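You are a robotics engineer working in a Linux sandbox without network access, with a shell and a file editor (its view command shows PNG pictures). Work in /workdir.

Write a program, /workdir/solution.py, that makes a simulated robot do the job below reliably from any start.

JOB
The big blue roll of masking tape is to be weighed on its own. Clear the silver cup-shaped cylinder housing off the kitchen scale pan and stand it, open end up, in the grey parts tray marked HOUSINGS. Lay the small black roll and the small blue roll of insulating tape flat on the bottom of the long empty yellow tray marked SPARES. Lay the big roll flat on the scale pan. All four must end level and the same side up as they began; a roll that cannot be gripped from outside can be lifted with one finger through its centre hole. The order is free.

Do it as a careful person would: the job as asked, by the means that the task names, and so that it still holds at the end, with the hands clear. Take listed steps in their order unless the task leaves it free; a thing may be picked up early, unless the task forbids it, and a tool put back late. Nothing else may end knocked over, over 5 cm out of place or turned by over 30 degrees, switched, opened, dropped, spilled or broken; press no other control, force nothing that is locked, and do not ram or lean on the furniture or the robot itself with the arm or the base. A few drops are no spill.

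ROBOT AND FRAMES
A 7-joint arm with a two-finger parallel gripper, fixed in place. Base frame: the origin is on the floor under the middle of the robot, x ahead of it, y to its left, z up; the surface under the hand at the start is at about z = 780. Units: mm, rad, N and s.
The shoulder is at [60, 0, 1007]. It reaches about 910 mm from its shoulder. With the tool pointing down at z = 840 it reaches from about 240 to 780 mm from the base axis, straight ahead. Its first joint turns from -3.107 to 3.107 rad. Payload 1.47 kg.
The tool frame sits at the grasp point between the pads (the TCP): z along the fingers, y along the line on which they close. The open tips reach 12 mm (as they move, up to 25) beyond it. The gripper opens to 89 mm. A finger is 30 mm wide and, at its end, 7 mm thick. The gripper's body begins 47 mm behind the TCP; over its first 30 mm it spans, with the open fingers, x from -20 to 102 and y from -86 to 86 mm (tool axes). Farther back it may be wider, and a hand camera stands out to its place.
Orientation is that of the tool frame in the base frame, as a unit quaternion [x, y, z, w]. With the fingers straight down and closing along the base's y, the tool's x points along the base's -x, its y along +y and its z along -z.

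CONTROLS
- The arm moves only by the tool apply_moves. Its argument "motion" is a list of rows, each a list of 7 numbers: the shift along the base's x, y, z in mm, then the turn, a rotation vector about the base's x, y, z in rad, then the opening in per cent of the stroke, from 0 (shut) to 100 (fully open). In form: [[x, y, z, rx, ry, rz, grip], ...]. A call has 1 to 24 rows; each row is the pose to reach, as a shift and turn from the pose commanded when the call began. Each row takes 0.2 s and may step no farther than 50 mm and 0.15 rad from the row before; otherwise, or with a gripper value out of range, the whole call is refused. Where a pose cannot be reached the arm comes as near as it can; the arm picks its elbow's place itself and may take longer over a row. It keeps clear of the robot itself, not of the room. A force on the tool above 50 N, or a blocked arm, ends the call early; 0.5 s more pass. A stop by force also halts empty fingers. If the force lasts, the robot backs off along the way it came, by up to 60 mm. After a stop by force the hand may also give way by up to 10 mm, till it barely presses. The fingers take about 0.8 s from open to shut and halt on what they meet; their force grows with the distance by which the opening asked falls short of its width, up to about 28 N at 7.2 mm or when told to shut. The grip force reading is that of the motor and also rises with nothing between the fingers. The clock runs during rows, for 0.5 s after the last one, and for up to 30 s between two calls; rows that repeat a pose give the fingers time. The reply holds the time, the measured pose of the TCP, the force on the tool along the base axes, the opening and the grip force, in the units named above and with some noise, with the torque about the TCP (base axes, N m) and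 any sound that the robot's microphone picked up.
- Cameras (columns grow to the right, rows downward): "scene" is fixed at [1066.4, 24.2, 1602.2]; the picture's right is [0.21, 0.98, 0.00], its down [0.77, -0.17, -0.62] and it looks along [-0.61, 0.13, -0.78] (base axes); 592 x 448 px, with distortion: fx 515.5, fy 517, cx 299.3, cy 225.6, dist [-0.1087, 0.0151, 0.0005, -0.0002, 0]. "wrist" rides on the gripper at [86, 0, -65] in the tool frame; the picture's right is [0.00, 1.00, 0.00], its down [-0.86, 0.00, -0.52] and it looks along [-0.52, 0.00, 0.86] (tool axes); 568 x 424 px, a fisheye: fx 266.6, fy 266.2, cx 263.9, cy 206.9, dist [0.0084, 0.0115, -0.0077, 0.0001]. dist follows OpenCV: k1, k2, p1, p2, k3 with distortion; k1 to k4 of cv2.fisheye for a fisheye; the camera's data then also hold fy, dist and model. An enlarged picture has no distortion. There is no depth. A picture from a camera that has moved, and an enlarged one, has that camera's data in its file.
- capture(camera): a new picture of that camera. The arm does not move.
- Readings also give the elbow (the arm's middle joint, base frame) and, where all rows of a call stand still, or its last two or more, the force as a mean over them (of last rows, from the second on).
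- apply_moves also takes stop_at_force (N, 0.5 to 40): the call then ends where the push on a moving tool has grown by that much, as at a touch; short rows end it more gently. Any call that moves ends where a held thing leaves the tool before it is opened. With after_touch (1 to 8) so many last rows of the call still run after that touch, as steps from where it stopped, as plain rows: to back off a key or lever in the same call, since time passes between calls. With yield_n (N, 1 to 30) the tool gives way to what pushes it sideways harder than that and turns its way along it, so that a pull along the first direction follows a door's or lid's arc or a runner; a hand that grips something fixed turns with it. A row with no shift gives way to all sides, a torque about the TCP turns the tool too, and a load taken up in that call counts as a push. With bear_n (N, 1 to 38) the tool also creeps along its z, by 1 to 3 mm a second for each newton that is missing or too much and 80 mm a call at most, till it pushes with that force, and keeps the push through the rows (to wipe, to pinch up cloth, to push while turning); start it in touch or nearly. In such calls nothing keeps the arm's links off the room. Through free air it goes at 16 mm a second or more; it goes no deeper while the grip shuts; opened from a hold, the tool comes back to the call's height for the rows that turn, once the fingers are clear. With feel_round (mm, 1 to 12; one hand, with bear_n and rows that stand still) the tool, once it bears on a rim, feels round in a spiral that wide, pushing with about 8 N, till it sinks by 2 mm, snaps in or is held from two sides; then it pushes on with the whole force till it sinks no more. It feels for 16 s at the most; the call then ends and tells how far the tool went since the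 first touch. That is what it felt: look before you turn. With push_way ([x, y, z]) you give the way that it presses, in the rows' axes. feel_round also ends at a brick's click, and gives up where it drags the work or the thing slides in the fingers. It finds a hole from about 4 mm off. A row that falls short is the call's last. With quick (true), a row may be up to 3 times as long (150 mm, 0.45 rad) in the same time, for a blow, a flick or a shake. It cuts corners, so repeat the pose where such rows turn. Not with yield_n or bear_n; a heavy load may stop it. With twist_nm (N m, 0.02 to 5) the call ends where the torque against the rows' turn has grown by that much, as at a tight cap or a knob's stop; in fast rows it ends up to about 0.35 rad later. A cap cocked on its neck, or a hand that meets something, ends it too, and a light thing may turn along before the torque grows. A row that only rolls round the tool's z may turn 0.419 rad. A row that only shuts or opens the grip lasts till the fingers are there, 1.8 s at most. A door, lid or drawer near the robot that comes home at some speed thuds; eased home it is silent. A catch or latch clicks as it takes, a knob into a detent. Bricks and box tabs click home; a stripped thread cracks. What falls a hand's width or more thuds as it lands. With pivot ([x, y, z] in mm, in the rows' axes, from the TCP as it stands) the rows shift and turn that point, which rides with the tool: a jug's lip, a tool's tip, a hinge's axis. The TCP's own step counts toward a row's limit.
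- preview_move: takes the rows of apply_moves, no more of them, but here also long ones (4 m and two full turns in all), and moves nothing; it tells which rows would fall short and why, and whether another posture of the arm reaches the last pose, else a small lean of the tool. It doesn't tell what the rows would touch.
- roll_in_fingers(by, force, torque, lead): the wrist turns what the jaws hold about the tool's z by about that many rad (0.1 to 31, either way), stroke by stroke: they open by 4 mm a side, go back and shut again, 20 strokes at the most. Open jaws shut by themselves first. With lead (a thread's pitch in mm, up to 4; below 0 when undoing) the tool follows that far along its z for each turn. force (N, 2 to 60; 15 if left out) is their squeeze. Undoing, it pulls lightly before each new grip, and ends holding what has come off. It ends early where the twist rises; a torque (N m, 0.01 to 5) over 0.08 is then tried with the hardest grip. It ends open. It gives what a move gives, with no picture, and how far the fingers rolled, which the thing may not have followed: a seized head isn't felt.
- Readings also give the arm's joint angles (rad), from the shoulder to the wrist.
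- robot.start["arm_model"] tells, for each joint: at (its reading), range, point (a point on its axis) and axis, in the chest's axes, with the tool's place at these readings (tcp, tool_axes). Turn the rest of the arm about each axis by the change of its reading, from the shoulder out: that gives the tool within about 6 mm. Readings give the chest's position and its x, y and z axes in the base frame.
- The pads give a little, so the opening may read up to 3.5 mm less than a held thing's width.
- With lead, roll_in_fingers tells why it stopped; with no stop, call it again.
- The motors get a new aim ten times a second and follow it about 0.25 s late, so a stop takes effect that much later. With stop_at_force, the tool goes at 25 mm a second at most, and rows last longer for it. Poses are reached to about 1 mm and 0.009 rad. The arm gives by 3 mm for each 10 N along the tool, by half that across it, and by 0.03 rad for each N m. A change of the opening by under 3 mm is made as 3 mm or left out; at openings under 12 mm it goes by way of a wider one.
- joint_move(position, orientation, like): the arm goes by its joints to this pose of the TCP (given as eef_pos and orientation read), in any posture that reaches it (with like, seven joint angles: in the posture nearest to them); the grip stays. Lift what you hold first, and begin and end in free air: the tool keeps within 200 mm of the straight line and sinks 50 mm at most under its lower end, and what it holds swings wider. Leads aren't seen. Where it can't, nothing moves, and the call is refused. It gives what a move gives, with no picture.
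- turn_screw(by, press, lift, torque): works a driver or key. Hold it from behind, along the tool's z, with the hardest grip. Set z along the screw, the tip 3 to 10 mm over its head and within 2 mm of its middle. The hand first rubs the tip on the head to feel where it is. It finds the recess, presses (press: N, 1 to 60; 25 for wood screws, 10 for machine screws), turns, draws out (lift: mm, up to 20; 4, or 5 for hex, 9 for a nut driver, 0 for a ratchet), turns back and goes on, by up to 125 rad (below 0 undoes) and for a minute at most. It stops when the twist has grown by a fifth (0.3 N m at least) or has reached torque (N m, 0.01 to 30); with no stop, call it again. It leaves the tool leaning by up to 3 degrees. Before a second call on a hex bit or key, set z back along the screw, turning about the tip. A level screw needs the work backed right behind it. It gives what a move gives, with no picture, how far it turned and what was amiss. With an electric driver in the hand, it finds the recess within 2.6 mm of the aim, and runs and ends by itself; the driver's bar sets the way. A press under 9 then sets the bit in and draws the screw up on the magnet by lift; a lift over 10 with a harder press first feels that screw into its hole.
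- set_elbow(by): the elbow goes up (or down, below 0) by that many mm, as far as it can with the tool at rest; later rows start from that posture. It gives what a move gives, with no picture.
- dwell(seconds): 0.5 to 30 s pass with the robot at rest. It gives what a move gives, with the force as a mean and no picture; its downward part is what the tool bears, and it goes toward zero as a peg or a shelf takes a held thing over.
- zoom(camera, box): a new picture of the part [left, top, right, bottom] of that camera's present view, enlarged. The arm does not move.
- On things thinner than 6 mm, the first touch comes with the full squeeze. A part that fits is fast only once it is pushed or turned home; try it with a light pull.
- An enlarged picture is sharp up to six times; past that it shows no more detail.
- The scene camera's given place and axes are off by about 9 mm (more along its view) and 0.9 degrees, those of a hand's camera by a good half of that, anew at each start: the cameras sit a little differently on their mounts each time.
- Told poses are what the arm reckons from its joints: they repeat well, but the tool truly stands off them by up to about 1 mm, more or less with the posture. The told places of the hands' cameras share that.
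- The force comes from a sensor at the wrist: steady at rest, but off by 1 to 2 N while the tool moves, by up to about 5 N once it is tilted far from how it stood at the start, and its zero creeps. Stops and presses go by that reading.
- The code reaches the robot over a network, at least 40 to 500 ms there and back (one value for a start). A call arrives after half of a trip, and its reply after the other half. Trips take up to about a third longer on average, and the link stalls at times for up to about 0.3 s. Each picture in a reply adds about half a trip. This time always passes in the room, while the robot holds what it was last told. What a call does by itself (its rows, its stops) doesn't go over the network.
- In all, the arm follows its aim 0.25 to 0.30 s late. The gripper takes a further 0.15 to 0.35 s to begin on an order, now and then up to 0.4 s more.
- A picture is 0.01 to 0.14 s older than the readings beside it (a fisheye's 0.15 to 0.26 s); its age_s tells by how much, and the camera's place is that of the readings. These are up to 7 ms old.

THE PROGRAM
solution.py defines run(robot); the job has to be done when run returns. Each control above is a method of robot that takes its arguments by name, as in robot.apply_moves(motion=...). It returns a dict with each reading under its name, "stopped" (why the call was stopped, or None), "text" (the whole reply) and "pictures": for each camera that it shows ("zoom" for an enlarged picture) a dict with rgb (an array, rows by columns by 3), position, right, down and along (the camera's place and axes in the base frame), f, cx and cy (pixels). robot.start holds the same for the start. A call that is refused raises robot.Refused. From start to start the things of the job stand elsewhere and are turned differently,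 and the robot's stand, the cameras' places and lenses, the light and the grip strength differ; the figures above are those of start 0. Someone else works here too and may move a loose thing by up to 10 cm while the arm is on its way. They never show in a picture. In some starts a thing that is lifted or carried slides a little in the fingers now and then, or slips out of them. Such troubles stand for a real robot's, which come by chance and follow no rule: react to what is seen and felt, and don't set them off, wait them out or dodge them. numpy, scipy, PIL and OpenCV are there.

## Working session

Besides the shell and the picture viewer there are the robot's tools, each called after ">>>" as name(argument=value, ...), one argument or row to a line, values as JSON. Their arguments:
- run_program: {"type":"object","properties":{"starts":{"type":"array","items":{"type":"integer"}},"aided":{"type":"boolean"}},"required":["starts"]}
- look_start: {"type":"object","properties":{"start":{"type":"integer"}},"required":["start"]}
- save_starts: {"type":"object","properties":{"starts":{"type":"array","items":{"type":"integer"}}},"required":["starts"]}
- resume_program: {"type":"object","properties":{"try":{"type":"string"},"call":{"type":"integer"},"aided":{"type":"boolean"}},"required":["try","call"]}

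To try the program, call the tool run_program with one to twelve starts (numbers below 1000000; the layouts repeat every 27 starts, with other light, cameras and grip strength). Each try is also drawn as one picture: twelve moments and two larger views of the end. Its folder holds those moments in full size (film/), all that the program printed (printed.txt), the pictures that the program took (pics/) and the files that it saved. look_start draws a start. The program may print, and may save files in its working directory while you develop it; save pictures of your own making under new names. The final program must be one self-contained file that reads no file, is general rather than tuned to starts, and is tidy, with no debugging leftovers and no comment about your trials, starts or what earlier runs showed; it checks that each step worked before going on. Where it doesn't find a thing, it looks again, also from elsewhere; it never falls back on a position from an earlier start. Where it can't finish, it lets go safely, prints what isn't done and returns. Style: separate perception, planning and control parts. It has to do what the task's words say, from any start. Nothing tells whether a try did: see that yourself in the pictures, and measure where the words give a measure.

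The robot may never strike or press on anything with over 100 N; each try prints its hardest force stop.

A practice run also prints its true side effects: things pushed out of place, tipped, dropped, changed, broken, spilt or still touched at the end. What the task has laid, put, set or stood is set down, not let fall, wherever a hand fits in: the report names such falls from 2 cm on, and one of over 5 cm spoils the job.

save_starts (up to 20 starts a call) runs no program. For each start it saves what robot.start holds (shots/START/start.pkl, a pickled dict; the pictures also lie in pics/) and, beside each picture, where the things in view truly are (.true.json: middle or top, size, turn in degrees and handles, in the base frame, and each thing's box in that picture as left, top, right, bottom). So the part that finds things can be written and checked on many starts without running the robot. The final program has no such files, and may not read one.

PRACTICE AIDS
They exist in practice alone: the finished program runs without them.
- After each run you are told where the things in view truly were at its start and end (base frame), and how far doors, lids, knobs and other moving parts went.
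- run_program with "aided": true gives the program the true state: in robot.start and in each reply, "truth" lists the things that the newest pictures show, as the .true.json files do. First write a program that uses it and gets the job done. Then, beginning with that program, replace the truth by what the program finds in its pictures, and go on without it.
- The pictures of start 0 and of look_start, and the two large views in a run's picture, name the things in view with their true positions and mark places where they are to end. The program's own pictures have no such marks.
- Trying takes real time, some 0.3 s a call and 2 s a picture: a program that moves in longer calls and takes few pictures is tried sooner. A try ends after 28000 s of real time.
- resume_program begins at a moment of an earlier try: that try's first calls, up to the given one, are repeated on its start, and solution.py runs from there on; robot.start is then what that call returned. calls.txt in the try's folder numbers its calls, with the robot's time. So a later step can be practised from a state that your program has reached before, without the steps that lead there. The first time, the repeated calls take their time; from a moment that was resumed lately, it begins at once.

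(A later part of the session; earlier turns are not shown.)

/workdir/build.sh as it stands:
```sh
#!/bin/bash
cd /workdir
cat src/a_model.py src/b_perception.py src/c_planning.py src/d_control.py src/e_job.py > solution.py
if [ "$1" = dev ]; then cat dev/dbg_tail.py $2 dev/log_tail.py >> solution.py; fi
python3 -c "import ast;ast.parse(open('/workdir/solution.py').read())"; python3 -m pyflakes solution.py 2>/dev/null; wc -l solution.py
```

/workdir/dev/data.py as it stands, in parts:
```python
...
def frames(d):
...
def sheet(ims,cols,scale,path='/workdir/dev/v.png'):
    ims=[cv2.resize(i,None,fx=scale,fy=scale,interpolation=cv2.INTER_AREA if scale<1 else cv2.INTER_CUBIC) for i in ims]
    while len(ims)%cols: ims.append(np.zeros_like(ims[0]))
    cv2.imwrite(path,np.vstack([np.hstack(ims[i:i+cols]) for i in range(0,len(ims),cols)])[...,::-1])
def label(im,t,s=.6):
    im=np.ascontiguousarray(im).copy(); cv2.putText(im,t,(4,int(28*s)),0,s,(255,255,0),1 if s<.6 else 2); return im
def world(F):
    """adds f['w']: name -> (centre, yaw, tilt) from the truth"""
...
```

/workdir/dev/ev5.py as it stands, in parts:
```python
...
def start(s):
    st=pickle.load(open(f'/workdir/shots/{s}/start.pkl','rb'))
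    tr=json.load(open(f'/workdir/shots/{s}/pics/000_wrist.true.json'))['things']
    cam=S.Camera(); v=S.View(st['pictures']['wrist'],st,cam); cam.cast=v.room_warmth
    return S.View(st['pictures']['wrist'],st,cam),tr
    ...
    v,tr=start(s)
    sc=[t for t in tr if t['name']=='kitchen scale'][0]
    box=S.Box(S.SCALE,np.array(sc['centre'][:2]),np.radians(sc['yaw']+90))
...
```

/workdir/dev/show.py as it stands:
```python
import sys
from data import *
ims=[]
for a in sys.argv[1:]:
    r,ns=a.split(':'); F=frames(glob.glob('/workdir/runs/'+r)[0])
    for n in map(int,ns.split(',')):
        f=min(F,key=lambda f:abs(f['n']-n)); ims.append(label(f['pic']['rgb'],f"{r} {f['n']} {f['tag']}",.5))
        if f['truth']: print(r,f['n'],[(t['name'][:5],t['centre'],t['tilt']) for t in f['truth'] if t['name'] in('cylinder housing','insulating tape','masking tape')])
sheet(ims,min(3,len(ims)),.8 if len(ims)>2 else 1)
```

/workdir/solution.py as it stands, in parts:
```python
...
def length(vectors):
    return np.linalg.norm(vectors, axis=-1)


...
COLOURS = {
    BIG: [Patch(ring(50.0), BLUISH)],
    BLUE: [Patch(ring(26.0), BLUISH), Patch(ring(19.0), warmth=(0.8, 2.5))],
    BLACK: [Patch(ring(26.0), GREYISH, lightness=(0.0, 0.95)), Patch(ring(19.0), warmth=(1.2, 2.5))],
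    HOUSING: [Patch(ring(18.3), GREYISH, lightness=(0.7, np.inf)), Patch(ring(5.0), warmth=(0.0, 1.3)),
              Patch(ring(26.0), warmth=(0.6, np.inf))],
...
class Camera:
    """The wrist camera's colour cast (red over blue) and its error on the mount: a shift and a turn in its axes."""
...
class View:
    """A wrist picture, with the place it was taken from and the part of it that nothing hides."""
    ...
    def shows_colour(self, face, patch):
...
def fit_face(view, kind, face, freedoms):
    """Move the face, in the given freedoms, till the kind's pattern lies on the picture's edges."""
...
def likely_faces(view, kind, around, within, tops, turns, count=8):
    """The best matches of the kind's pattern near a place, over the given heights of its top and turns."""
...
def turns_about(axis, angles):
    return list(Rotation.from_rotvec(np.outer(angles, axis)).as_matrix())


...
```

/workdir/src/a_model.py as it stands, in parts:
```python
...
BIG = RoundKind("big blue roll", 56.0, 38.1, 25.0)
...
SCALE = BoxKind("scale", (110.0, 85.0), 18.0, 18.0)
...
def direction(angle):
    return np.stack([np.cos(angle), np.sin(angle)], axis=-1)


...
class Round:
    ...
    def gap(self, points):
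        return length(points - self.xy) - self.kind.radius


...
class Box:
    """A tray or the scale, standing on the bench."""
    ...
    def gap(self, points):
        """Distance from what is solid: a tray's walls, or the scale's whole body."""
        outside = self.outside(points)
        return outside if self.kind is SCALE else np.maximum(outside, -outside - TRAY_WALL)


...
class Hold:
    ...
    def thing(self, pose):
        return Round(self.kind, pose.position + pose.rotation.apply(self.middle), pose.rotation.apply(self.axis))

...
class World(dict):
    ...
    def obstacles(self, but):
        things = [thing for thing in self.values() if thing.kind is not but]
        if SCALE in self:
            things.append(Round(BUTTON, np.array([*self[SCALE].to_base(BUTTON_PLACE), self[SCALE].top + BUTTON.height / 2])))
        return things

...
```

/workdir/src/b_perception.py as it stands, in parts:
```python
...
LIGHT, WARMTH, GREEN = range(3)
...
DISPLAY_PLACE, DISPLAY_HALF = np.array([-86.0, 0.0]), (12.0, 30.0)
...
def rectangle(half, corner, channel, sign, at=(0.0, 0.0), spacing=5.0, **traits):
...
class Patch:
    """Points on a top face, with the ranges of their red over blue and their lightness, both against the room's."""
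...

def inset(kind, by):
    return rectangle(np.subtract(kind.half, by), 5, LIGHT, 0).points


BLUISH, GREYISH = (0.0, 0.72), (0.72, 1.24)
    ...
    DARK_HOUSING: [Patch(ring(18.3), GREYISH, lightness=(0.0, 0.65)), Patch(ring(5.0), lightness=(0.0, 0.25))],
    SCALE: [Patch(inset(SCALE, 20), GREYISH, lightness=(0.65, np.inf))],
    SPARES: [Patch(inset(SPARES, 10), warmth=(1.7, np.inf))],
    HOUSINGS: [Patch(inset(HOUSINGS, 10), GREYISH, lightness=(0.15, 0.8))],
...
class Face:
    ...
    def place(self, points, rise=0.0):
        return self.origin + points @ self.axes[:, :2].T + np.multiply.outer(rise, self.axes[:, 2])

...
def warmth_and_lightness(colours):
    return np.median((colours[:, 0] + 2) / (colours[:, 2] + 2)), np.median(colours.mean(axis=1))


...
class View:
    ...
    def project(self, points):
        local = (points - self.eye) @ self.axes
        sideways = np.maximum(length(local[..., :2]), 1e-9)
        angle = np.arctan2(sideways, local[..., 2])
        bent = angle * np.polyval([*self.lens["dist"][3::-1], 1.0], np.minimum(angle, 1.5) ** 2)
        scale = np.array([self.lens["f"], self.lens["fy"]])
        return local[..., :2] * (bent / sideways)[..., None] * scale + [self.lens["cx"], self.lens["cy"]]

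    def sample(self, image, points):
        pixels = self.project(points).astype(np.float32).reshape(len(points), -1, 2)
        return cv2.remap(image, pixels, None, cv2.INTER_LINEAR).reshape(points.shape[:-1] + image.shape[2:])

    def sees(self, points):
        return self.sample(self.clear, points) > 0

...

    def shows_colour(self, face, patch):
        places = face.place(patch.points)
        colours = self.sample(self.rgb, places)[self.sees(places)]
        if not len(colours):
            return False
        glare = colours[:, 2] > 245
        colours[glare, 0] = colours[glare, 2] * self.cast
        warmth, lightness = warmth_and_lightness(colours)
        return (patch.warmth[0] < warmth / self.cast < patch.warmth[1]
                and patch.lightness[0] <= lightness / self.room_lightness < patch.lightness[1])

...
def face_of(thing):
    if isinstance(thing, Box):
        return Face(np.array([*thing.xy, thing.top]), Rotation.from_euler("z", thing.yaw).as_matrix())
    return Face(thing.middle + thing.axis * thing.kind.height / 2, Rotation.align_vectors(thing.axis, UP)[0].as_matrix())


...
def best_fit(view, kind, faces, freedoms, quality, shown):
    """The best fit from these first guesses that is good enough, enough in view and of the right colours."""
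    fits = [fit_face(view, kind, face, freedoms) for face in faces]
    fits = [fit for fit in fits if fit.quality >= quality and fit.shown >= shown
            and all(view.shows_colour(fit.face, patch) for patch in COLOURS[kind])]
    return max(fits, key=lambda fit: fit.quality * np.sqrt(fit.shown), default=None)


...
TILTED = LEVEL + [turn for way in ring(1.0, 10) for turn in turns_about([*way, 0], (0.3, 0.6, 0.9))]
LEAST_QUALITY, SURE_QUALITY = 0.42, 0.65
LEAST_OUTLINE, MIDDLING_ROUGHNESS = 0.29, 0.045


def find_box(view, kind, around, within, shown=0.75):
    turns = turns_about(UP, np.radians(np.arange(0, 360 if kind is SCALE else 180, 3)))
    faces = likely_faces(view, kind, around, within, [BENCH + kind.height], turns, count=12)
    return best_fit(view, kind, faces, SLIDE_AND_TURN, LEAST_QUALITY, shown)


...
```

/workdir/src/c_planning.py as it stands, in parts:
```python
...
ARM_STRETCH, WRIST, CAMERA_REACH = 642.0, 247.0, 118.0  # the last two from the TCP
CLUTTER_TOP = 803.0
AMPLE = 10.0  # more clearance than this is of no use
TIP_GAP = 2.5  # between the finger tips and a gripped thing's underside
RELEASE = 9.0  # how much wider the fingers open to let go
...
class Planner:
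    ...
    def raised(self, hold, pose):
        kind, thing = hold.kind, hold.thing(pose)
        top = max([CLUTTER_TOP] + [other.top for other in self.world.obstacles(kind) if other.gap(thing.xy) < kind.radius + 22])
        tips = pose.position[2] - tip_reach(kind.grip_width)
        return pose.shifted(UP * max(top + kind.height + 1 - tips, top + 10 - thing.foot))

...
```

View /workdir/dev/v.png

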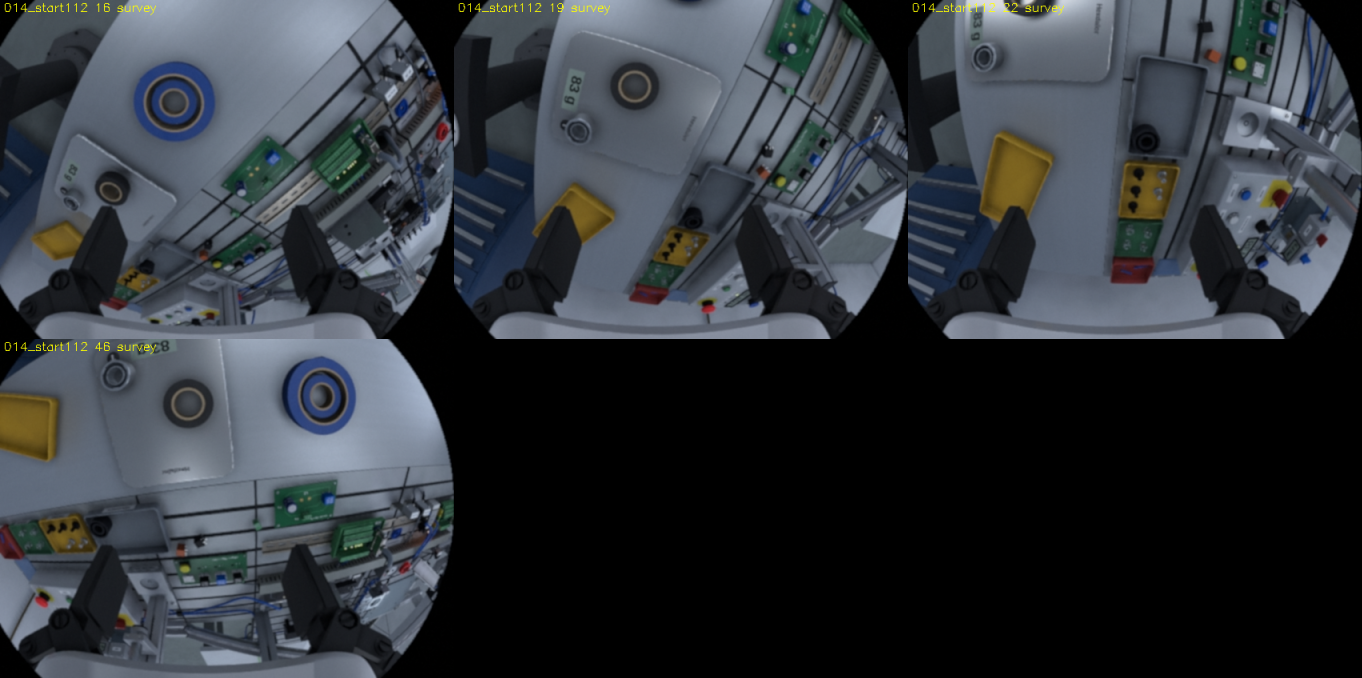

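```bash
cd /workdir/dev && sed -i "s/    sc=\[t for t in tr if t\['name'\]=='kitchen scale'\]\[0\]/    sc=[t for t in tr+json.load(open(f'\/workdir\/shots\/{s}\/pics\/000_scene.true.json'))['things'] if t['name']=='kitchen scale pan'][0]; y=np.radians(sc['yaw']+90); sc['centre']=np.array(sc['top'][:2])-18*S.direction(y)/" ev5.py && python3 ev5.py
```

```text
0 light 103 warm 0.81 noise 0.82 q 0.67 sh 1.00 ['79 ag0.79 st0.89', '64 ag0.92 st0.55', '32 ag0.94 st0.99']
1 light 123 warm 0.86 noise 1.53 q 0.64 sh 1.00 ['75 ag0.78 st0.78', '64 ag0.89 st0.66', '32 ag0.93 st0.96']
2 light 96 warm 0.82 noise 0.77 q 0.55 sh 1.00 ['67 ag0.75 st0.77', '64 ag0.85 st0.57', '32 ag0.78 st0.99']
3 light 129 warm 0.74 noise 0.82 q 0.38 sh 0.94 ['63 ag0.60 st0.93', '32 ag0.84 st0.99']
4 light 114 warm 0.85 noise 1.26 q 0.45 sh 1.00 ['72 ag0.51 st0.65', '64 ag0.82 st0.60', '30 ag0.87 st0.89']
5 light 132 warm 0.83 noise 2.25 q 0.38 sh 1.00 ['60 ag0.59 st0.70', '50 ag0.61 st0.64', '32 ag0.66 st0.99']
6 light 122 warm 0.79 noise 0.82 q 0.55 sh 0.95 ['71 ag0.65 st0.85', '55 ag0.81 st0.52', '32 ag0.95 st0.98']
7 light 111 warm 0.80 noise 0.93 q 0.65 sh 1.00 ['77 ag0.74 st0.88', '64 ag0.90 st0.61', '32 ag0.88 st1.00']
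8 light 145 warm 0.85 noise 1.48 q 0.58 sh 1.00 ['77 ag0.70 st0.87', '64 ag0.82 st0.65', '32 ag0.68 st0.97']
9 light 119 warm 0.81 noise 1.37 q 0.59 sh 1.00 ['78 ag0.68 st0.76', '64 ag0.88 st0.64', '32 ag0.93 st0.94']
10 light 127 warm 0.78 noise 0.66 q 0.51 sh 1.00 ['58 ag0.64 st0.83', '64 ag0.84 st0.54', '32 ag0.90 st0.98']
11 light 91 warm 0.84 noise 1.26 q 0.53 sh 1.00 ['78 ag0.71 st0.83', '64 ag0.75 st0.56', '32 ag0.64 st0.95']
12 light 111 warm 0.80 noise 1.04 q 0.45 sh 0.96 ['69 ag0.69 st0.86', '57 ag0.73 st0.33', '29 ag0.77 st0.94']
13 light 125 warm 0.78 noise 0.77 q 0.51 sh 0.98 ['71 ag0.69 st0.64', '55 ag0.80 st0.61', '32 ag0.95 st0.95']
14 light 117 warm 0.83 noise 1.37 q 0.57 sh 0.96 ['70 ag0.79 st0.89', '56 ag0.85 st0.47', '32 ag0.75 st0.96']
15 light 133 warm 0.82 noise 1.32 q 0.53 sh 1.00 ['74 ag0.53 st0.82', '64 ag0.80 st0.62', '32 ag0.93 st0.98']
16 light 147 warm 0.86 noise 2.36 q 0.52 sh 1.00 ['64 ag0.69 st0.77', '58 ag0.72 st0.66', '32 ag0.87 st0.99']
17 light 105 warm 0.76 noise 0.77 q 0.46 sh 1.00 ['70 ag0.51 st0.87', '51 ag0.85 st0.40', '32 ag0.94 st0.98']
18 light 125 warm 0.90 noise 2.25 q 0.59 sh 1.00 ['80 ag0.70 st0.92', '58 ag0.77 st0.52', '32 ag0.90 st0.99']
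19 light 113 warm 0.81 noise 1.32 q 0.54 sh 1.00 ['67 ag0.63 st0.77', '64 ag0.86 st0.63', '32 ag0.82 st0.99']
20 light 90 warm 0.77 noise 0.93 q 0.48 sh 1.00 ['75 ag0.68 st0.82', '63 ag0.71 st0.45', '31 ag0.76 st0.89']
21 light 100 warm 0.80 noise 0.77 q 0.53 sh 1.00 ['71 ag0.63 st0.84', '63 ag0.81 st0.44', '32 ag0.96 st0.99']
22 light 108 warm 0.77 noise 1.10 q 0.63 sh 1.00 ['79 ag0.69 st0.79', '64 ag0.92 st0.63', '32 ag0.90 st0.97']
23 light 116 warm 0.76 noise 2.03 q 0.46 sh 1.00 ['77 ag0.62 st0.83', '64 ag0.59 st0.54', '32 ag0.67 st0.94']
24 light 131 warm 0.80 noise 0.99 q 0.45 sh 1.00 ['70 ag0.45 st0.91', '62 ag0.71 st0.58', '32 ag0.78 st0.99']
25 light 108 warm 0.80 noise 1.10 q 0.64 sh 0.98 ['74 ag0.83 st0.82', '64 ag0.83 st0.62', '32 ag0.89 st0.95']
26 light 108 warm 0.82 noise 1.43 q 0.44 sh 0.96 ['62 ag0.68 st0.88', '46 ag0.67 st0.30', '32 ag0.87 st0.99']
1000 light 137 warm 0.69 noise 1.81 q 0.44 sh 1.00 ['75 ag0.45 st0.72', '64 ag0.77 st0.63', '32 ag0.76 st0.97']
1001 light 140 warm 0.86 noise 1.64 q 0.64 sh 0.99 ['73 ag0.75 st0.87', '64 ag0.86 st0.62', '32 ag0.95 st0.99']
1002 light 110 warm 0.81 noise 1.97 q 0.59 sh 0.95 ['69 ag0.74 st0.79', '64 ag0.80 st0.65', '32 ag0.77 st0.96']
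1003 light 130 warm 0.81 noise 2.19 q 0.52 sh 0.98 ['72 ag0.56 st0.84', '64 ag0.78 st0.59', '31 ag0.88 st0.90']
1004 light 120 warm 0.83 noise 2.19 q 0.60 sh 1.00 ['69 ag0.67 st0.80', '64 ag0.85 st0.66', '32 ag0.97 st0.99']
1005 light 109 warm 0.82 noise 1.70 q 0.59 sh 0.97 ['62 ag0.75 st0.83', '64 ag0.87 st0.61', '32 ag0.87 st0.94']
1006 light 147 warm 0.80 noise 1.70 q 0.61 sh 1.00 ['76 ag0.63 st0.90', '64 ag0.82 st0.63', '32 ag0.89 st0.99']
1007 light 122 warm 0.80 noise 1.21 q 0.53 sh 0.96 ['51 ag0.69 st0.84', '64 ag0.78 st0.61', '32 ag0.95 st0.97']
1008 light 76 warm 0.80 noise 0.88 q 0.51 sh 0.90 ['61 ag0.76 st0.82', '63 ag0.77 st0.40', '32 ag0.76 st0.91']
1009 light 127 warm 0.80 noise 1.53 q 0.63 sh 0.90 ['59 ag0.77 st0.89', '64 ag0.79 st0.64', '32 ag0.80 st0.97']
1010 light 125 warm 0.84 noise 2.36 q 0.55 sh 1.00 ['78 ag0.69 st0.90', '59 ag0.62 st0.45', '32 ag0.93 st0.99']
1011 light 110 warm 0.82 noise 1.37 q 0.58 sh 1.00 ['80 ag0.55 st0.91', '64 ag0.82 st0.59', '32 ag0.97 st0.98']
1012 light 137 warm 0.81 noise 0.93 q 0.61 sh 1.00 ['75 ag0.70 st0.83', '64 ag0.89 st0.60', '32 ag0.89 st0.99']
1013 light 114 warm 0.77 noise 1.59 q 0.61 sh 0.98 ['76 ag0.66 st0.89', '64 ag0.81 st0.60', '32 ag0.96 st0.97']
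1014 light 99 warm 0.76 noise 1.53 q 0.30 sh 1.00 ['66 ag0.57 st0.77', '37 ag0.41 st0.31', '31 ag0.65 st0.93']
1015 light 125 warm 0.81 noise 0.88 q 0.45 sh 1.00 ['61 ag0.70 st0.74', '63 ag0.65 st0.61', '32 ag0.69 st0.98']
1016 light 112 warm 0.85 noise 0.99 q 0.48 sh 1.00 ['77 ag0.46 st0.76', '64 ag0.81 st0.60', '32 ag0.88 st0.99']
1017 light 134 warm 0.78 noise 0.88 q 0.51 sh 0.90 ['59 ag0.54 st0.87', '64 ag0.84 st0.59', '32 ag0.70 st0.96']
1018 light 113 warm 0.80 noise 0.88 q 0.57 sh 0.95 ['68 ag0.66 st0.89', '57 ag0.85 st0.51', '32 ag0.92 st0.98']
1019 light 117 warm 0.80 noise 0.82 q 0.58 sh 1.00 ['76 ag0.64 st0.86', '64 ag0.90 st0.61', '32 ag0.75 st0.98']
```

```bash
cd /workdir/dev && cat > ev6.py <<'E'
import sys,time,re; sys.path.insert(0,'/workdir')
from data import *
import solution as S
def load(r):
    d='/workdir/runs/'+r; F=frames(d); notes=open(d+'/notes.txt').read()
    m=eval(re.search(r'calibrate : (.*)',notes).group(1))
    cam=S.Camera(S.View(F[0]['pic'],F[0]['reading'],S.Camera()).room_warmth,np.r_[m[0],np.radians(m[1])])
    return F,cam,notes
def one(r):
    F,cam,notes=load(r); W=eval(re.search(r'survey : (.*)',notes).group(1)); out=[]
    for f in F:
        if not f['tag'].startswith(('survey','locate scale')): continue
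        v=S.View(f['pic'],f['reading'],cam); p=np.array(f['reading']['eef_pos']); 
        around=p[:2]+S.Rotation.from_quat(f['reading']['orientation']).apply([45,0,0])[:2]
        for K in (S.SCALE,S.HOUSINGS):
            turns=S.turns_about(S.UP,np.radians(np.arange(0,360 if K is S.SCALE else 180,3)))
            faces=S.likely_faces(v,K,around,210 if p[2]>1000 else 150,[S.BENCH+K.height],turns,count=12)
            fits=[S.fit_face(v,K,x,S.SLIDE_AND_TURN) for x in faces]
            fits=[x for x in fits if x.shown>=.75 and all(v.shows_colour(x.face,pp) for pp in S.COLOURS[K])]
            good=lambda x:S.length(x.face.origin[:2]-W[K.name])<5 and (K is not S.SCALE or x.face.axes[0,0]>0)
            T=[x.quality for x in fits if good(x)]; Fa=[(round(x.quality,2),(x.face.origin[:2]-W[K.name]).round().tolist()) for x in fits if not good(x)]
            out.append((K.name,r[-3:],f['n'],round(max(T,default=0),2),max(Fa,default=(0,[]))))
    return out
if __name__=='__main__':
    import multiprocessing as mp,os
    R=[os.path.basename(x) for a in sys.argv[1:] for x in sorted(glob.glob(f'/workdir/runs/{a}*'))]
    O=sum(mp.Pool(2).map(one,R),[])
    for K in ('scale','HOUSINGS tray'):
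        o=[x for x in O if x[0]==K]
        print(K,len(o)); print(' true',sorted((float(x[3]),x[1],x[2]) for x in o if x[3])[:14]); print(' false',*sorted(((float(x[4][0]),x[4][1],float(x[3]),x[1],x[2]) for x in o),reverse=True)[:10],sep='\n   ')
E
time OMP_NUM_THREADS=1 python3 ev6.py 014 010
```

```text
scale 146
 true [(0.31, '112', 22), (0.37, 'rt4', 22), (0.41, '112', 19), (0.42, '112', 37), (0.47, '112', 46), (0.48, '111', 80), (0.48, '112', 95), (0.48, '112', 186), (0.49, 'rt4', 19), (0.51, '111', 140), (0.51, '117', 19), (0.51, 't19', 24), (0.51, 't23', 21), (0.53, '118', 22)]
 false
   (0.43, [208.0, -363.0], 0.0, 'rt1', 25)
   (0.41, [208.0, -352.0], 0.0, '109', 27)
   (0.4, [255.0, 8.0], 0.37, 'rt4', 22)
   (0.38, [207.0, -436.0], 0.0, '117', 25)
   (0.37, [204.0, -352.0], 0.0, 't14', 27)
   (0.37, [11.0, -0.0], 0.68, '115', 138)
   (0.36, [206.0, -355.0], 0.0, 'rt7', 27)
   (0.36, [196.0, 30.0], 0.64, 'rt8', 21)
   (0.36, [161.0, 369.0], 0.0, 'rt8', 18)
   (0.36, [0.0, 9.0], 0.67, '108', 18)
HOUSINGS tray 146
 true [(0.46, '113', 21), (0.52, '117', 19), (0.54, '112', 22), (0.57, 't12', 22), (0.59, '110', 19), (0.59, 't12', 19), (0.61, 't14', 21), (0.63, 'rt5', 21), (0.64, '109', 21), (0.64, 'rt1', 19), (0.65, 'rt7', 21), (0.67, '111', 22), (0.68, '117', 22), (0.68, 't14', 24)]
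 false
   (0.76, [0.0, -20.0], 0.0, '108', 24)
   (0.63, [1.0, -18.0], 0.83, '115', 22)
   (0.61, [-0.0, -19.0], 0.81, 'rt5', 24)
   (0.6, [-1.0, -19.0], 0.79, '109', 24)
   (0.59, [0.0, -19.0], 0.79, 'rt7', 24)
   (0.59, [-0.0, -19.0], 0.76, 'rt1', 22)
   (0.57, [0.0, -19.0], 0.75, '110', 22)
   (0.56, [-0.0, -17.0], 0.76, 't19', 24)
   (0.55, [7.0, -1.0], 0.78, 'rt8', 24)
   (0.55, [0.0, -18.0], 0.73, 'rt6', 22)
real	1m34.823s
user	2m52.903s
sys	0m2.867s
```

```bash
cd /workdir/dev && grep "HOUSINGS" ../runs/014_start108/notes.txt | cut -c1-200; python3 show.py 014_start108:21,24 010_start1:25 010_start4:19,22 014_start113:21
```

```text
[18] note HOUSINGS tray: None
[21] note HOUSINGS tray: ('q0.73 sh0.96', [715.6, 164.7, 802.0], 89.9)
[24] survey : {'big blue roll': [520.7, 499.9], 'scale': [520.3, 279.6], 'silver housing': [600.0, 295.0], 'small black roll': [518.2, 315.0], 'small blue roll': [521.0, 499.9], 'HOUSINGS tray': [715.
[27] note HOUSINGS tray: ('q0.80 sh1.00', [715.6, 164.9, 802.0], 89.7)
[42] _carry_over HOUSINGS tray: ([712.6, 187.4, 807.9], 'twist -2.15 lean 0.03')
[44] note HOUSINGS tray: ('q0.68 sh0.65', [715.4, 165.3, 802.0], 89.7)
[45] _carry_over HOUSINGS tray: ([715.1, 188.6, 809.0], 'twist -2.15 lean 0.01')
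[133] note HOUSINGS tray: ('q0.80 sh1.00', [715.6, 165.0, 802.0], 89.7)
010_start1 25 [('cylin', [441.0, 192.0, 810.0], 0), ('insul', [468.0, 265.0, 807.0], 0), ('insul', [470.0, 450.0, 789.0], 0), ('maski', [470.0, 450.0, 792.0], 0)]
010_start4 19 [('cylin', [462.0, 132.0, 810.0], 0), ('insul', [518.0, 215.0, 807.0], 0), ('insul', [520.0, 400.0, 789.0], 0), ('maski', [520.0, 400.0, 792.0], 0), ('cylin', [692.0, 18.0, 796.0], 0)]
010_start4 22 [('cylin', [462.0, 132.0, 810.0], 0), ('insul', [518.0, 215.0, 807.0], 0), ('insul', [520.0, 400.0, 789.0], 0), ('maski', [520.0, 400.0, 792.0], 0), ('cylin', [692.0, 18.0, 796.0], 0)]
```

View /workdir/dev/v.png

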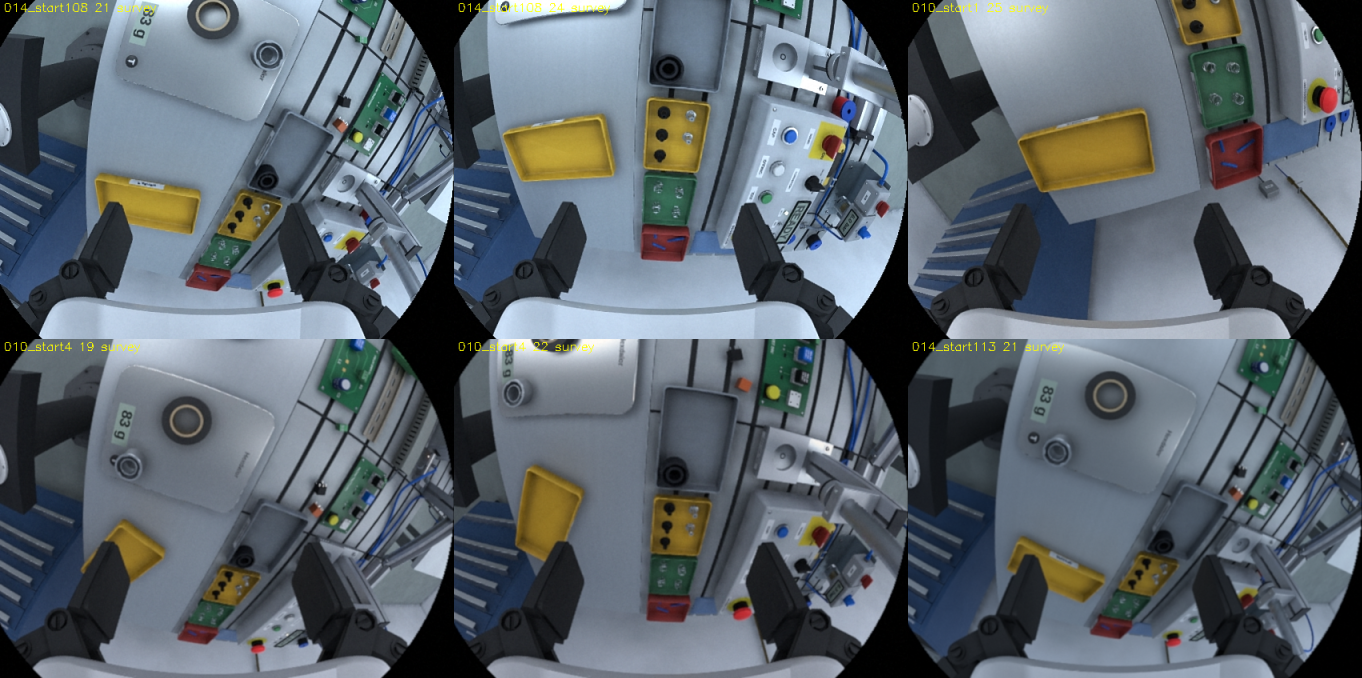

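```bash
cd /workdir/dev && cat > ev7.py <<'E'
from ev6 import *
import ev5,json
def feats(v,face):
    def col(P):
        pl=face.place(P); c=v.sample(v.rgb,pl)[v.sees(pl)]; return c+2
    d=col(S.rectangle((9.5,27.),0,0,0,at=S.DISPLAY_PLACE,spacing=3.).points); b=col(S.inset(S.SCALE,8)); room=v.rgb[v.clear>0]+2
    if not len(d): return None
    g=lambda c:c[:,1]/np.sqrt(c[:,0]*c[:,2])
    gr=np.median(g(room))
    w=b[:,0]/b[:,2]/v.cast
    plain=np.mean((w>.72)&(w<1.3)&(b.mean(1)/v.room_lightness>.6)&(abs(g(b)/gr-1)<.08))
    return [np.median(g(d))/gr,np.median(g(d))/np.median(g(b)),np.median(d.mean(1))/v.room_lightness,np.median(d[:,0]/d[:,2])/v.cast,plain]
def one(r):
    F,cam,notes=load(r); W=eval(re.search(r'survey : (.*)',notes).group(1)); out=[]
    for f in F:
        if not f['tag'].startswith(('survey','locate scale')): continue
        v=S.View(f['pic'],f['reading'],cam); p=np.array(f['reading']['eef_pos']); 
        around=p[:2]+S.Rotation.from_quat(f['reading']['orientation']).apply([45,0,0])[:2]
        K=S.SCALE
        turns=S.turns_about(S.UP,np.radians(np.arange(0,360,3)))
        faces=S.likely_faces(v,K,around,210 if p[2]>1000 else 150,[S.BENCH+K.height],turns,count=12)
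        for x in faces:
            x=S.fit_face(v,K,x,S.SLIDE_AND_TURN); d=S.length(x.face.origin[:2]-W[K.name])
            if x.shown>=.75 and x.quality>.24 and all(v.shows_colour(x.face,pp) for pp in S.COLOURS[K]):
                out.append((0 if d<4 and x.face.axes[0,0]>.99 else 1 if d<25 and x.face.axes[0,0]>.9 else 2,r[-3:],f['n'],x.quality,feats(v,x.face),(x.face.origin[:2]-W[K.name]).round().tolist()))
    return out
if __name__=='__main__':
    import multiprocessing as mp,os
    R=[os.path.basename(x) for a in sys.argv[1:] for x in sorted(glob.glob(f'/workdir/runs/{a}*'))]
    O=sum(mp.Pool(2).map(one,R),[]); pickle.dump(O,open('ev7.pkl','wb'))
    np.set_printoptions(precision=3,suppress=True)
    T=np.array([o[4] for o in O if o[0]==0 and o[4]]); print(len(T),sum(o[4] is None for o in O if o[0]==0)); print(np.percentile(T,[0,5,50,95,100],axis=0))
    for o in sorted((o for o in O if o[0]==2),key=lambda o:-o[3])[:28]: print(o[1],o[2],'%.2f'%o[3],np.array(o[4]) if o[4] else None,o[5])
E
time OMP_NUM_THREADS=1 python3 ev7.py 014 010
```

```text
307 0
[[1.065 1.065 1.076 1.022 0.934]
 [1.072 1.071 1.144 1.026 0.971]
 [1.083 1.084 1.255 1.035 1.   ]
 [1.09  1.092 1.35  1.052 1.   ]
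 [1.092 1.094 1.382 1.054 1.   ]]
rt1 25 0.43 [1.346 1.35  0.481 0.921 0.74 ] [208.0, -363.0]
rt1 25 0.43 [1.409 1.417 0.619 0.885 0.625] [208.0, -433.0]
rt1 25 0.42 [1.495 1.49  0.553 0.839 0.743] [208.0, -354.0]
109 27 0.41 [1.431 1.438 0.624 0.869 0.596] [208.0, -431.0]
rt1 25 0.41 [1.405 1.392 0.6   0.889 0.672] [209.0, -261.0]
109 27 0.41 [1.492 1.489 0.569 0.839 0.743] [208.0, -352.0]
rt1 25 0.40 [1.411 1.397 0.585 0.886 0.641] [209.0, -261.0]
rt4 22 0.40 [1.399 1.397 0.577 0.803 0.902] [255.0, 8.0]
rt4 22 0.39 [1.4   1.398 0.573 0.8   0.902] [255.0, 8.0]
117 25 0.38 [1.405 1.408 0.639 0.874 0.684] [207.0, -436.0]
t14 27 0.37 [1.515 1.512 0.563 0.824 0.688] [204.0, -352.0]
109 27 0.37 [1.425 1.411 0.614 0.868 0.708] [208.0, -259.0]
115 138 0.37 [1.017 1.016 1.667 1.15  0.984] [11.0, -0.0]
109 27 0.37 [1.056 1.056 0.377 0.989 0.709] [208.0, -366.0]
rt8 21 0.36 [1.339 1.335 0.796 0.892 0.713] [196.0, 30.0]
117 25 0.36 [1.402 1.389 0.634 0.877 0.719] [209.0, -264.0]
rt1 25 0.36 [1.017 1.019 0.398 1.015 0.673] [208.0, -370.0]
t14 27 0.36 [1.434 1.434 0.622 0.874 0.821] [174.0, -352.0]
117 25 0.36 [1.457 1.452 0.596 0.848 0.83 ] [208.0, -357.0]
rt7 27 0.36 [1.497 1.496 0.563 0.832 0.85 ] [206.0, -355.0]
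rt8 18 0.36 [1.56  1.545 0.538 0.86  0.705] [161.0, 369.0]
t67 22 0.35 [1.416 1.414 0.535 0.786 0.882] [255.0, 8.0]
rt5 27 0.35 [1.371 1.34  0.713 0.897 0.557] [175.0, -261.0]
112 25 0.35 [1.428 1.414 0.595 0.881 0.679] [204.0, -260.0]
t67 22 0.35 [1.417 1.415 0.529 0.778 0.882] [254.0, 8.0]
115 22 0.35 [1.428 1.424 0.855 3.585 0.728] [215.0, -154.0]
t67 22 0.35 [1.417 1.415 0.532 0.781 0.882] [255.0, 8.0]
115 25 0.35 [1.376 1.368 0.664 0.908 0.773] [173.0, -263.0]
real	1m7.910s
user	2m4.138s
sys	0m1.702s
```

```bash
cd /workdir/dev && cat > t3.py <<'E'
from ev7 import *
np.set_printoptions(precision=3,suppress=True); ims=[]
for s in ev5.STARTS:
    v,tr=ev5.start(s)
    sc=[t for t in tr+json.load(open(f'/workdir/shots/{s}/pics/000_scene.true.json'))['things'] if t['name']=='kitchen scale pan'][0]; y=np.radians(sc['yaw']+90)
    box=S.Box(S.SCALE,np.array(sc['top'][:2])-18*S.direction(y),y)
    faces=S.likely_faces(v,S.SCALE,box.xy,14,[798.],S.turns_about(S.UP,box.yaw+np.radians([-1.5,0,1.5])),count=3)
    f=max((S.fit_face(v,S.SCALE,x,S.SLIDE_AND_TURN) for x in faces),key=lambda f:f.quality)
    F=np.array(feats(v,f.face))
    if F[0]<1.065 or F[0]>1.1 or F[2]<1.05:
        print(s,'%.2f'%f.quality,F); c=v.project(f.face.origin).astype(int); im=np.pad(v.rgb,((100,100),(100,100),(0,0))).astype(np.uint8); ims.append(label(im[c[1]:c[1]+200,c[0]:c[0]+200],str(s),.4))
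sheet(ims,5,1.3)
E
python3 t3.py
```

```text
3 0.38 [1.029 1.017 1.731 1.128 0.954]
6 0.55 [1.048 1.047 1.326 1.057 0.992]
7 0.65 [1.061 1.063 1.354 1.042 0.949]
8 0.58 [1.052 1.051 1.273 1.037 0.926]
10 0.51 [1.051 1.054 1.219 1.041 0.971]
11 0.53 [1.063 1.064 1.332 1.038 0.919]
12 0.45 [1.03  1.028 1.624 1.101 1.   ]
14 0.57 [1.034 1.035 1.386 1.039 0.904]
17 0.46 [1.049 1.044 1.355 1.059 0.978]
18 0.59 [1.043 1.043 1.347 1.06  0.956]
19 0.54 [1.063 1.061 1.325 1.04  0.963]
20 0.48 [1.05  1.054 1.304 1.036 0.934]
21 0.53 [1.053 1.052 1.288 1.05  0.941]
23 0.46 [1.048 1.053 1.319 1.048 0.919]
26 0.44 [1.029 1.029 1.698 1.1   0.984]
1001 0.64 [1.061 1.061 1.195 1.043 0.962]
1003 0.52 [1.06  1.066 1.16  1.041 1.   ]
1007 0.53 [1.06  1.061 1.227 1.041 0.959]
1008 0.51 [1.049 1.064 1.216 1.024 0.98 ]
1009 0.63 [1.05  1.057 1.261 1.027 0.99 ]
1010 0.55 [1.044 1.044 1.318 1.068 0.941]
1012 0.61 [1.054 1.047 1.29  1.044 0.963]
1014 0.30 [1.009 1.019 1.817 1.096 1.   ]
1015 0.45 [1.063 1.066 1.223 1.048 0.897]
1017 0.51 [1.047 1.06  1.172 1.022 1.   ]
1018 0.57 [1.052 1.052 1.355 1.051 0.96 ]
1019 0.58 [1.061 1.051 1.253 1.048 0.926]
```

View /workdir/dev/v.png

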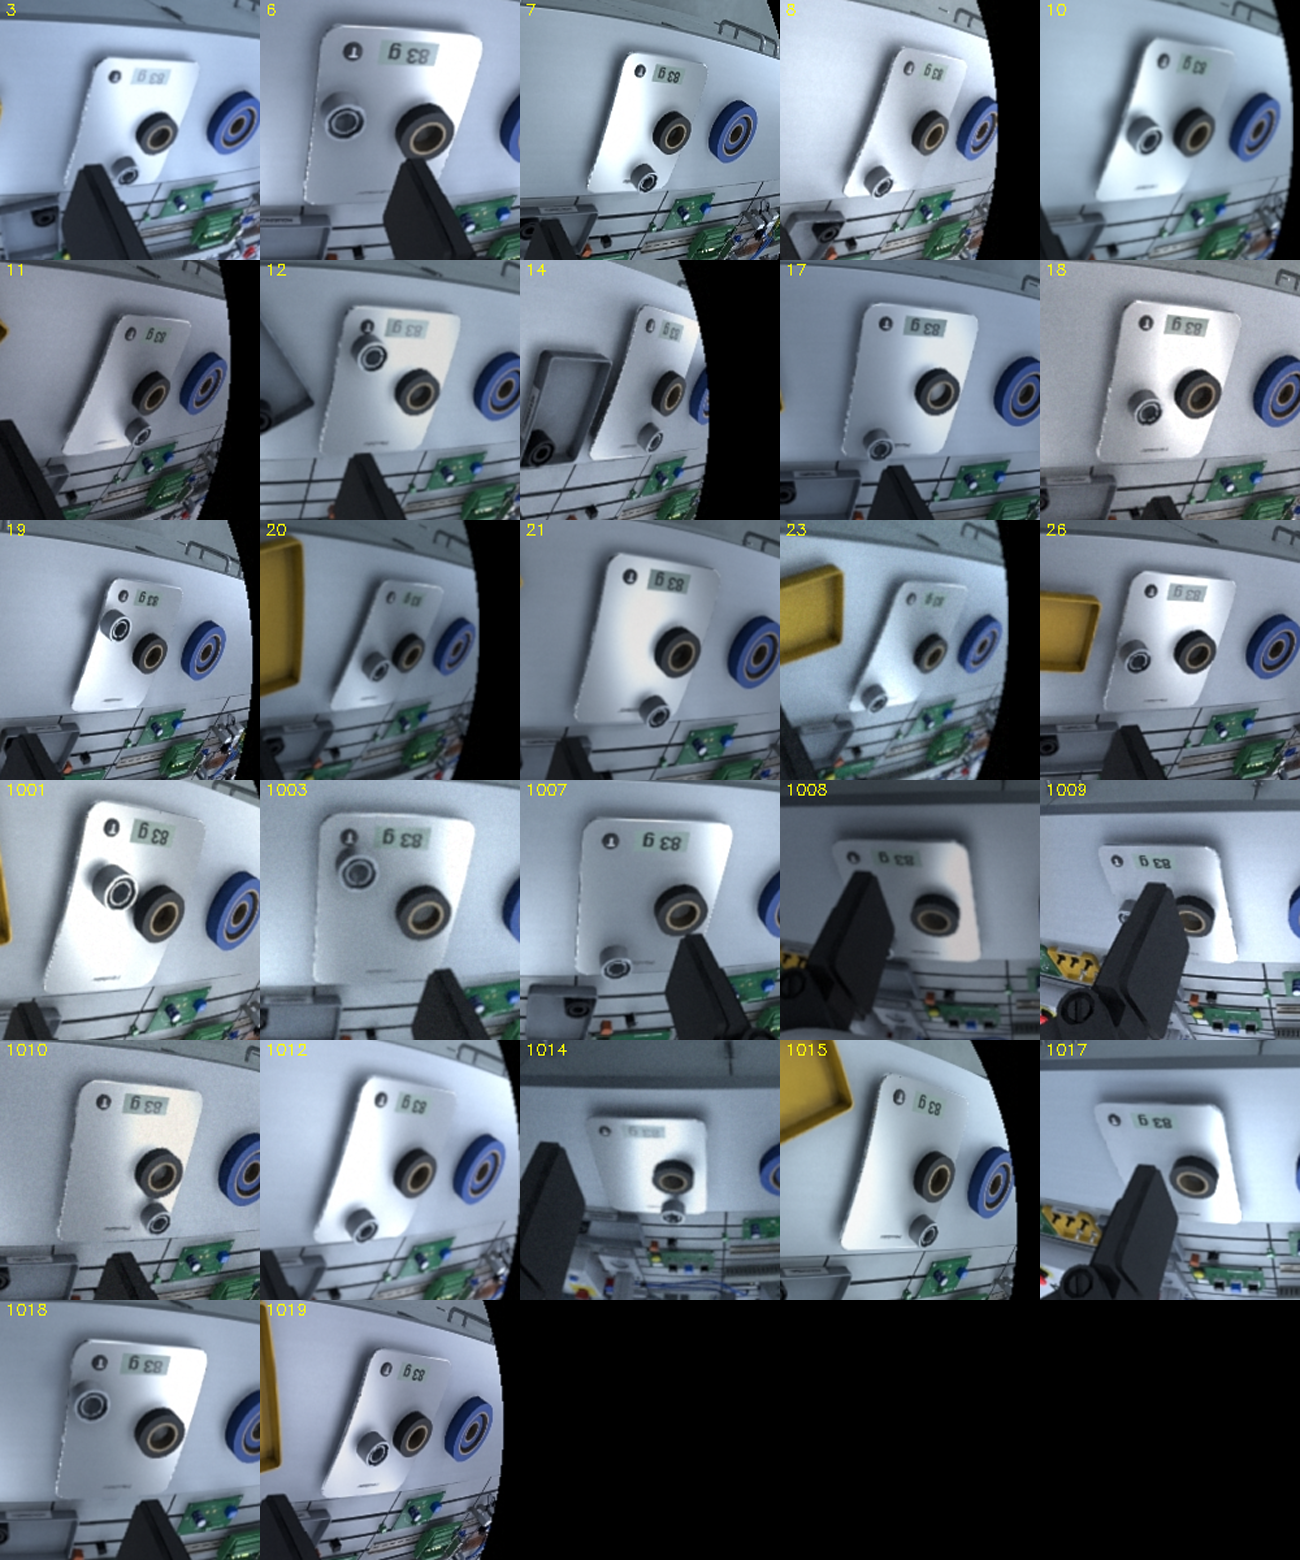

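```bash
cd /workdir/dev && python3 - <<'E'
import pickle,numpy as np
np.set_printoptions(precision=3,suppress=True)
O=pickle.load(open('ev7.pkl','rb'))
best={}
for o in O:
    if o[0]==0: best[o[1],o[2]]=max(best.get((o[1],o[2]),0),o[3])
for cls in (2,1):
  print('class',cls)
  for o in sorted((o for o in O if o[0]==cls and (o[4] is None or (o[4][2]>.9 and .72<o[4][3]<1.24))),key=lambda o:-o[3])[:14]: print(o[1],o[2],'%.2f'%o[3],'true %.2f'%best.get((o[1],o[2]),0),np.array(o[4]) if o[4] else None,o[5])
E
```

```text
class 2
115 138 0.37 true 0.68 [1.017 1.016 1.667 1.15  0.984] [11.0, -0.0]
rt3 131 0.34 true 0.61 [1.01  1.01  1.602 1.095 0.984] [11.0, 0.0]
rt3 131 0.34 true 0.61 [1.009 1.009 1.608 1.096 0.984] [11.0, 0.0]
115 138 0.34 true 0.68 [1.015 1.015 1.652 1.134 0.967] [11.0, -1.0]
108 136 0.33 true 0.64 [1.    1.002 1.742 1.076 0.983] [11.0, 0.0]
rt3 19 0.32 true 0.62 [1.075 1.074 1.289 1.054 0.701] [-172.0, -1.0]
115 138 0.31 true 0.68 [1.016 1.015 1.678 1.132 0.935] [11.0, -1.0]
119 21 0.31 true 0.60 [1.086 1.086 1.308 1.035 0.683] [-172.0, -2.0]
t12 136 0.31 true 0.59 [1.004 1.004 1.718 1.102 0.968] [10.0, 0.0]
rt8 138 0.31 true 0.64 [1.006 1.006 1.678 1.106 0.975] [11.0, -0.0]
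rt5 21 0.29 true 0.62 [1.015 1.015 1.399 1.055 1.   ] [1.0, 35.0]
rt7 138 0.26 true 0.63 [1.008 1.008 1.281 1.036 0.8  ] [0.0, 35.0]
t12 19 0.26 true 0.57 [1.007 1.006 1.229 1.021 0.699] [186.0, 34.0]
109 157 0.26 true 0.59 [1.071 1.069 1.249 1.03  0.786] [-1.0, 38.0]
class 1
108 18 0.36 true 0.67 [1.067 1.07  1.127 1.034 0.963] [0.0, 9.0]
108 21 0.35 true 0.69 [1.058 1.061 1.325 1.045 0.981] [0.0, -8.0]
115 138 0.35 true 0.68 [1.074 1.075 1.25  1.041 0.957] [0.0, 8.0]
118 22 0.35 true 0.53 [1.074 1.073 1.362 1.041 1.   ] [3.0, -4.0]
108 76 0.32 true 0.69 [1.075 1.078 1.162 1.037 1.   ] [0.0, -10.0]
t19 24 0.32 true 0.51 [1.077 1.076 1.329 1.037 0.988] [0.0, -6.0]
rt8 138 0.32 true 0.64 [1.072 1.074 1.246 1.04  0.965] [0.0, 8.0]
t23 18 0.32 true 0.54 [1.07  1.073 1.269 1.026 0.971] [-2.0, 6.0]
108 18 0.32 true 0.67 [1.066 1.071 1.274 1.033 0.985] [-3.0, 6.0]
115 19 0.32 true 0.66 [1.071 1.07  1.279 1.042 1.   ] [0.0, -10.0]
rt3 19 0.32 true 0.62 [1.073 1.07  1.271 1.053 1.   ] [-2.0, 4.0]
108 136 0.31 true 0.64 [1.072 1.077 1.256 1.04  0.947] [0.0, 9.0]
rt7 21 0.31 true 0.64 [1.081 1.082 1.274 1.031 0.971] [-0.0, -12.0]
rt1 19 0.31 true 0.57 [1.082 1.082 1.269 1.031 1.   ] [-2.0, 5.0]
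```

```bash
cd /workdir && cp -r src bak/src_v2 && python3 - <<'E'
from dev.ed import sub
sub('src/b_perception.py',
'''    SCALE: [Patch(inset(SCALE, 20), GREYISH, lightness=(0.65, np.inf))],
''','''    SCALE: [Patch(inset(SCALE, 20), GREYISH, lightness=(0.65, np.inf)),
            Patch(inset(DISPLAY_HALF, 2.5) + DISPLAY_PLACE, GREYISH, lightness=(0.9, np.inf))],
''')
sub('src/b_perception.py','''def inset(kind, by):
    return rectangle(np.subtract(kind.half, by), 5, LIGHT, 0).points
''','''def inset(half, by):
    return rectangle(np.subtract(half, by), 5, LIGHT, 0).points
''')
s=open('src/b_perception.py').read()
for k in ('SCALE','SPARES','HOUSINGS'): s=s.replace(f'inset({k}, ',f'inset({k}.half, ')
open('src/b_perception.py','w').write(s)
sub('src/b_perception.py','''    def shows_colour(self, face, patch):
        places = face.place(patch.points)
        colours = self.sample(self.rgb, places)[self.sees(places)]
        if not len(colours):
            return False
''','''    def allows_colour(self, face, patch):
        """Whether the patch has its colour, as far as it is in view."""
        places = face.place(patch.points)
        colours = self.sample(self.rgb, places)[self.sees(places)]
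        if not len(colours):
            return True
''')
sub('src/b_perception.py','view.shows_colour(','view.allows_colour(')
sub('src/b_perception.py','''LEAST_QUALITY, SURE_QUALITY = 0.42, 0.65
''','''LEAST_QUALITY, SURE_QUALITY = 0.42, 0.65
LEAST_SCALE_QUALITY = 0.36  # its outline is faint, and things on the pan hide its marks
''')
sub('src/b_perception.py','''SLIDE_AND_TURN, LEAST_QUALITY, shown)''','''SLIDE_AND_TURN, LEAST_SCALE_QUALITY if kind is SCALE else LEAST_QUALITY, shown)''')
sub('src/c_planning.py','''        top = max([CLUTTER_TOP] + [other.top for other in self.world.obstacles(kind) if other.gap(thing.xy) < kind.radius + 22])
''','''        top = max([CLUTTER_TOP] + [other.top for other in self.world.obstacles(kind)
                                   if other.gap(thing.xy) < kind.radius + (WIDE_BERTH if other.kind is BIG else BERTH)])
''')
sub('src/c_planning.py','''CLUTTER_TOP = 803.0
''','''CLUTTER_TOP = 803.0
BERTH, WIDE_BERTH = 22.0, 70.0  # the wide one is for the big roll, which stands highest and is passed without a new look
''')
E
bash build.sh; cd dev; sed -i 's/shows_colour/allows_colour/; s/S.inset(S.SCALE,8)/S.inset(S.SCALE.half,8)/' ev6.py ev7.py
cat > t4.py <<'E'
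from ev6 import *
import os
# display patch values at the true scale pose in all frames where the scale is looked for
P=S.COLOURS[S.SCALE][1]; out=[]
for d in sorted(glob.glob('/workdir/runs/01[04]_*')):
    r=os.path.basename(d); F,cam,notes=load(r); W=eval(re.search(r'survey : (.*)',notes).group(1))
    ns={int(n) for n in re.findall(r"\[(\d+)\] note scale: \(",notes)}
    for f in F:
        if f['n'] in ns:
            v=S.View(f['pic'],f['reading'],cam); pl=S.face_of(S.Box(S.SCALE,np.array(W['scale']),0.)).place(P.points); c=v.sample(v.rgb,pl)[v.sees(pl)]
            if len(c): w,l=S.warmth_and_lightness(c); out.append((round(float(l/v.room_lightness),2),round(float(w/v.cast),2),len(c),r,f['n'],f['tag']))
            else: print('unseen',r,f['n'],f['tag'])
print(len(out)); print(*sorted(out)[:14],sep='\n'); print(*sorted(out,key=lambda o:-o[1])[:3],sep='\n')
E
python3 t4.py
```

```text
1425 solution.py
99
(0.83, 0.7, 24, '014_start112', 158, 'locate scale')
(0.83, 0.71, 24, '014_start112', 155, 'locate scale')
(1.02, 1.03, 7, '014_start118', 95, '_see_hold ')
(1.04, 1.03, 7, '010_start14', 96, '_see_hold ')
(1.04, 1.03, 15, '014_start112', 46, 'survey ')
(1.04, 1.04, 7, '010_start8', 96, '_see_hold ')
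(1.05, 1.03, 5, '014_start117', 93, '_see_hold ')
(1.05, 1.03, 6, '010_start1', 93, '_see_hold ')
(1.05, 1.03, 9, '010_start7', 96, '_see_hold ')
(1.05, 1.04, 9, '010_start12', 94, '_see_hold ')
(1.06, 1.03, 7, '010_start5', 94, '_see_hold ')
(1.06, 1.03, 7, '014_start108', 94, '_see_hold ')
(1.06, 1.05, 7, '010_start3', 89, '_see_hold ')
(1.07, 1.02, 8, '014_start113', 103, '_see_hold ')
(1.26, 1.05, 24, '010_start12', 19, 'survey ')
(1.17, 1.05, 24, '010_start12', 76, 'locate scale')
(1.25, 1.05, 24, '010_start12', 136, 'locate scale')
```

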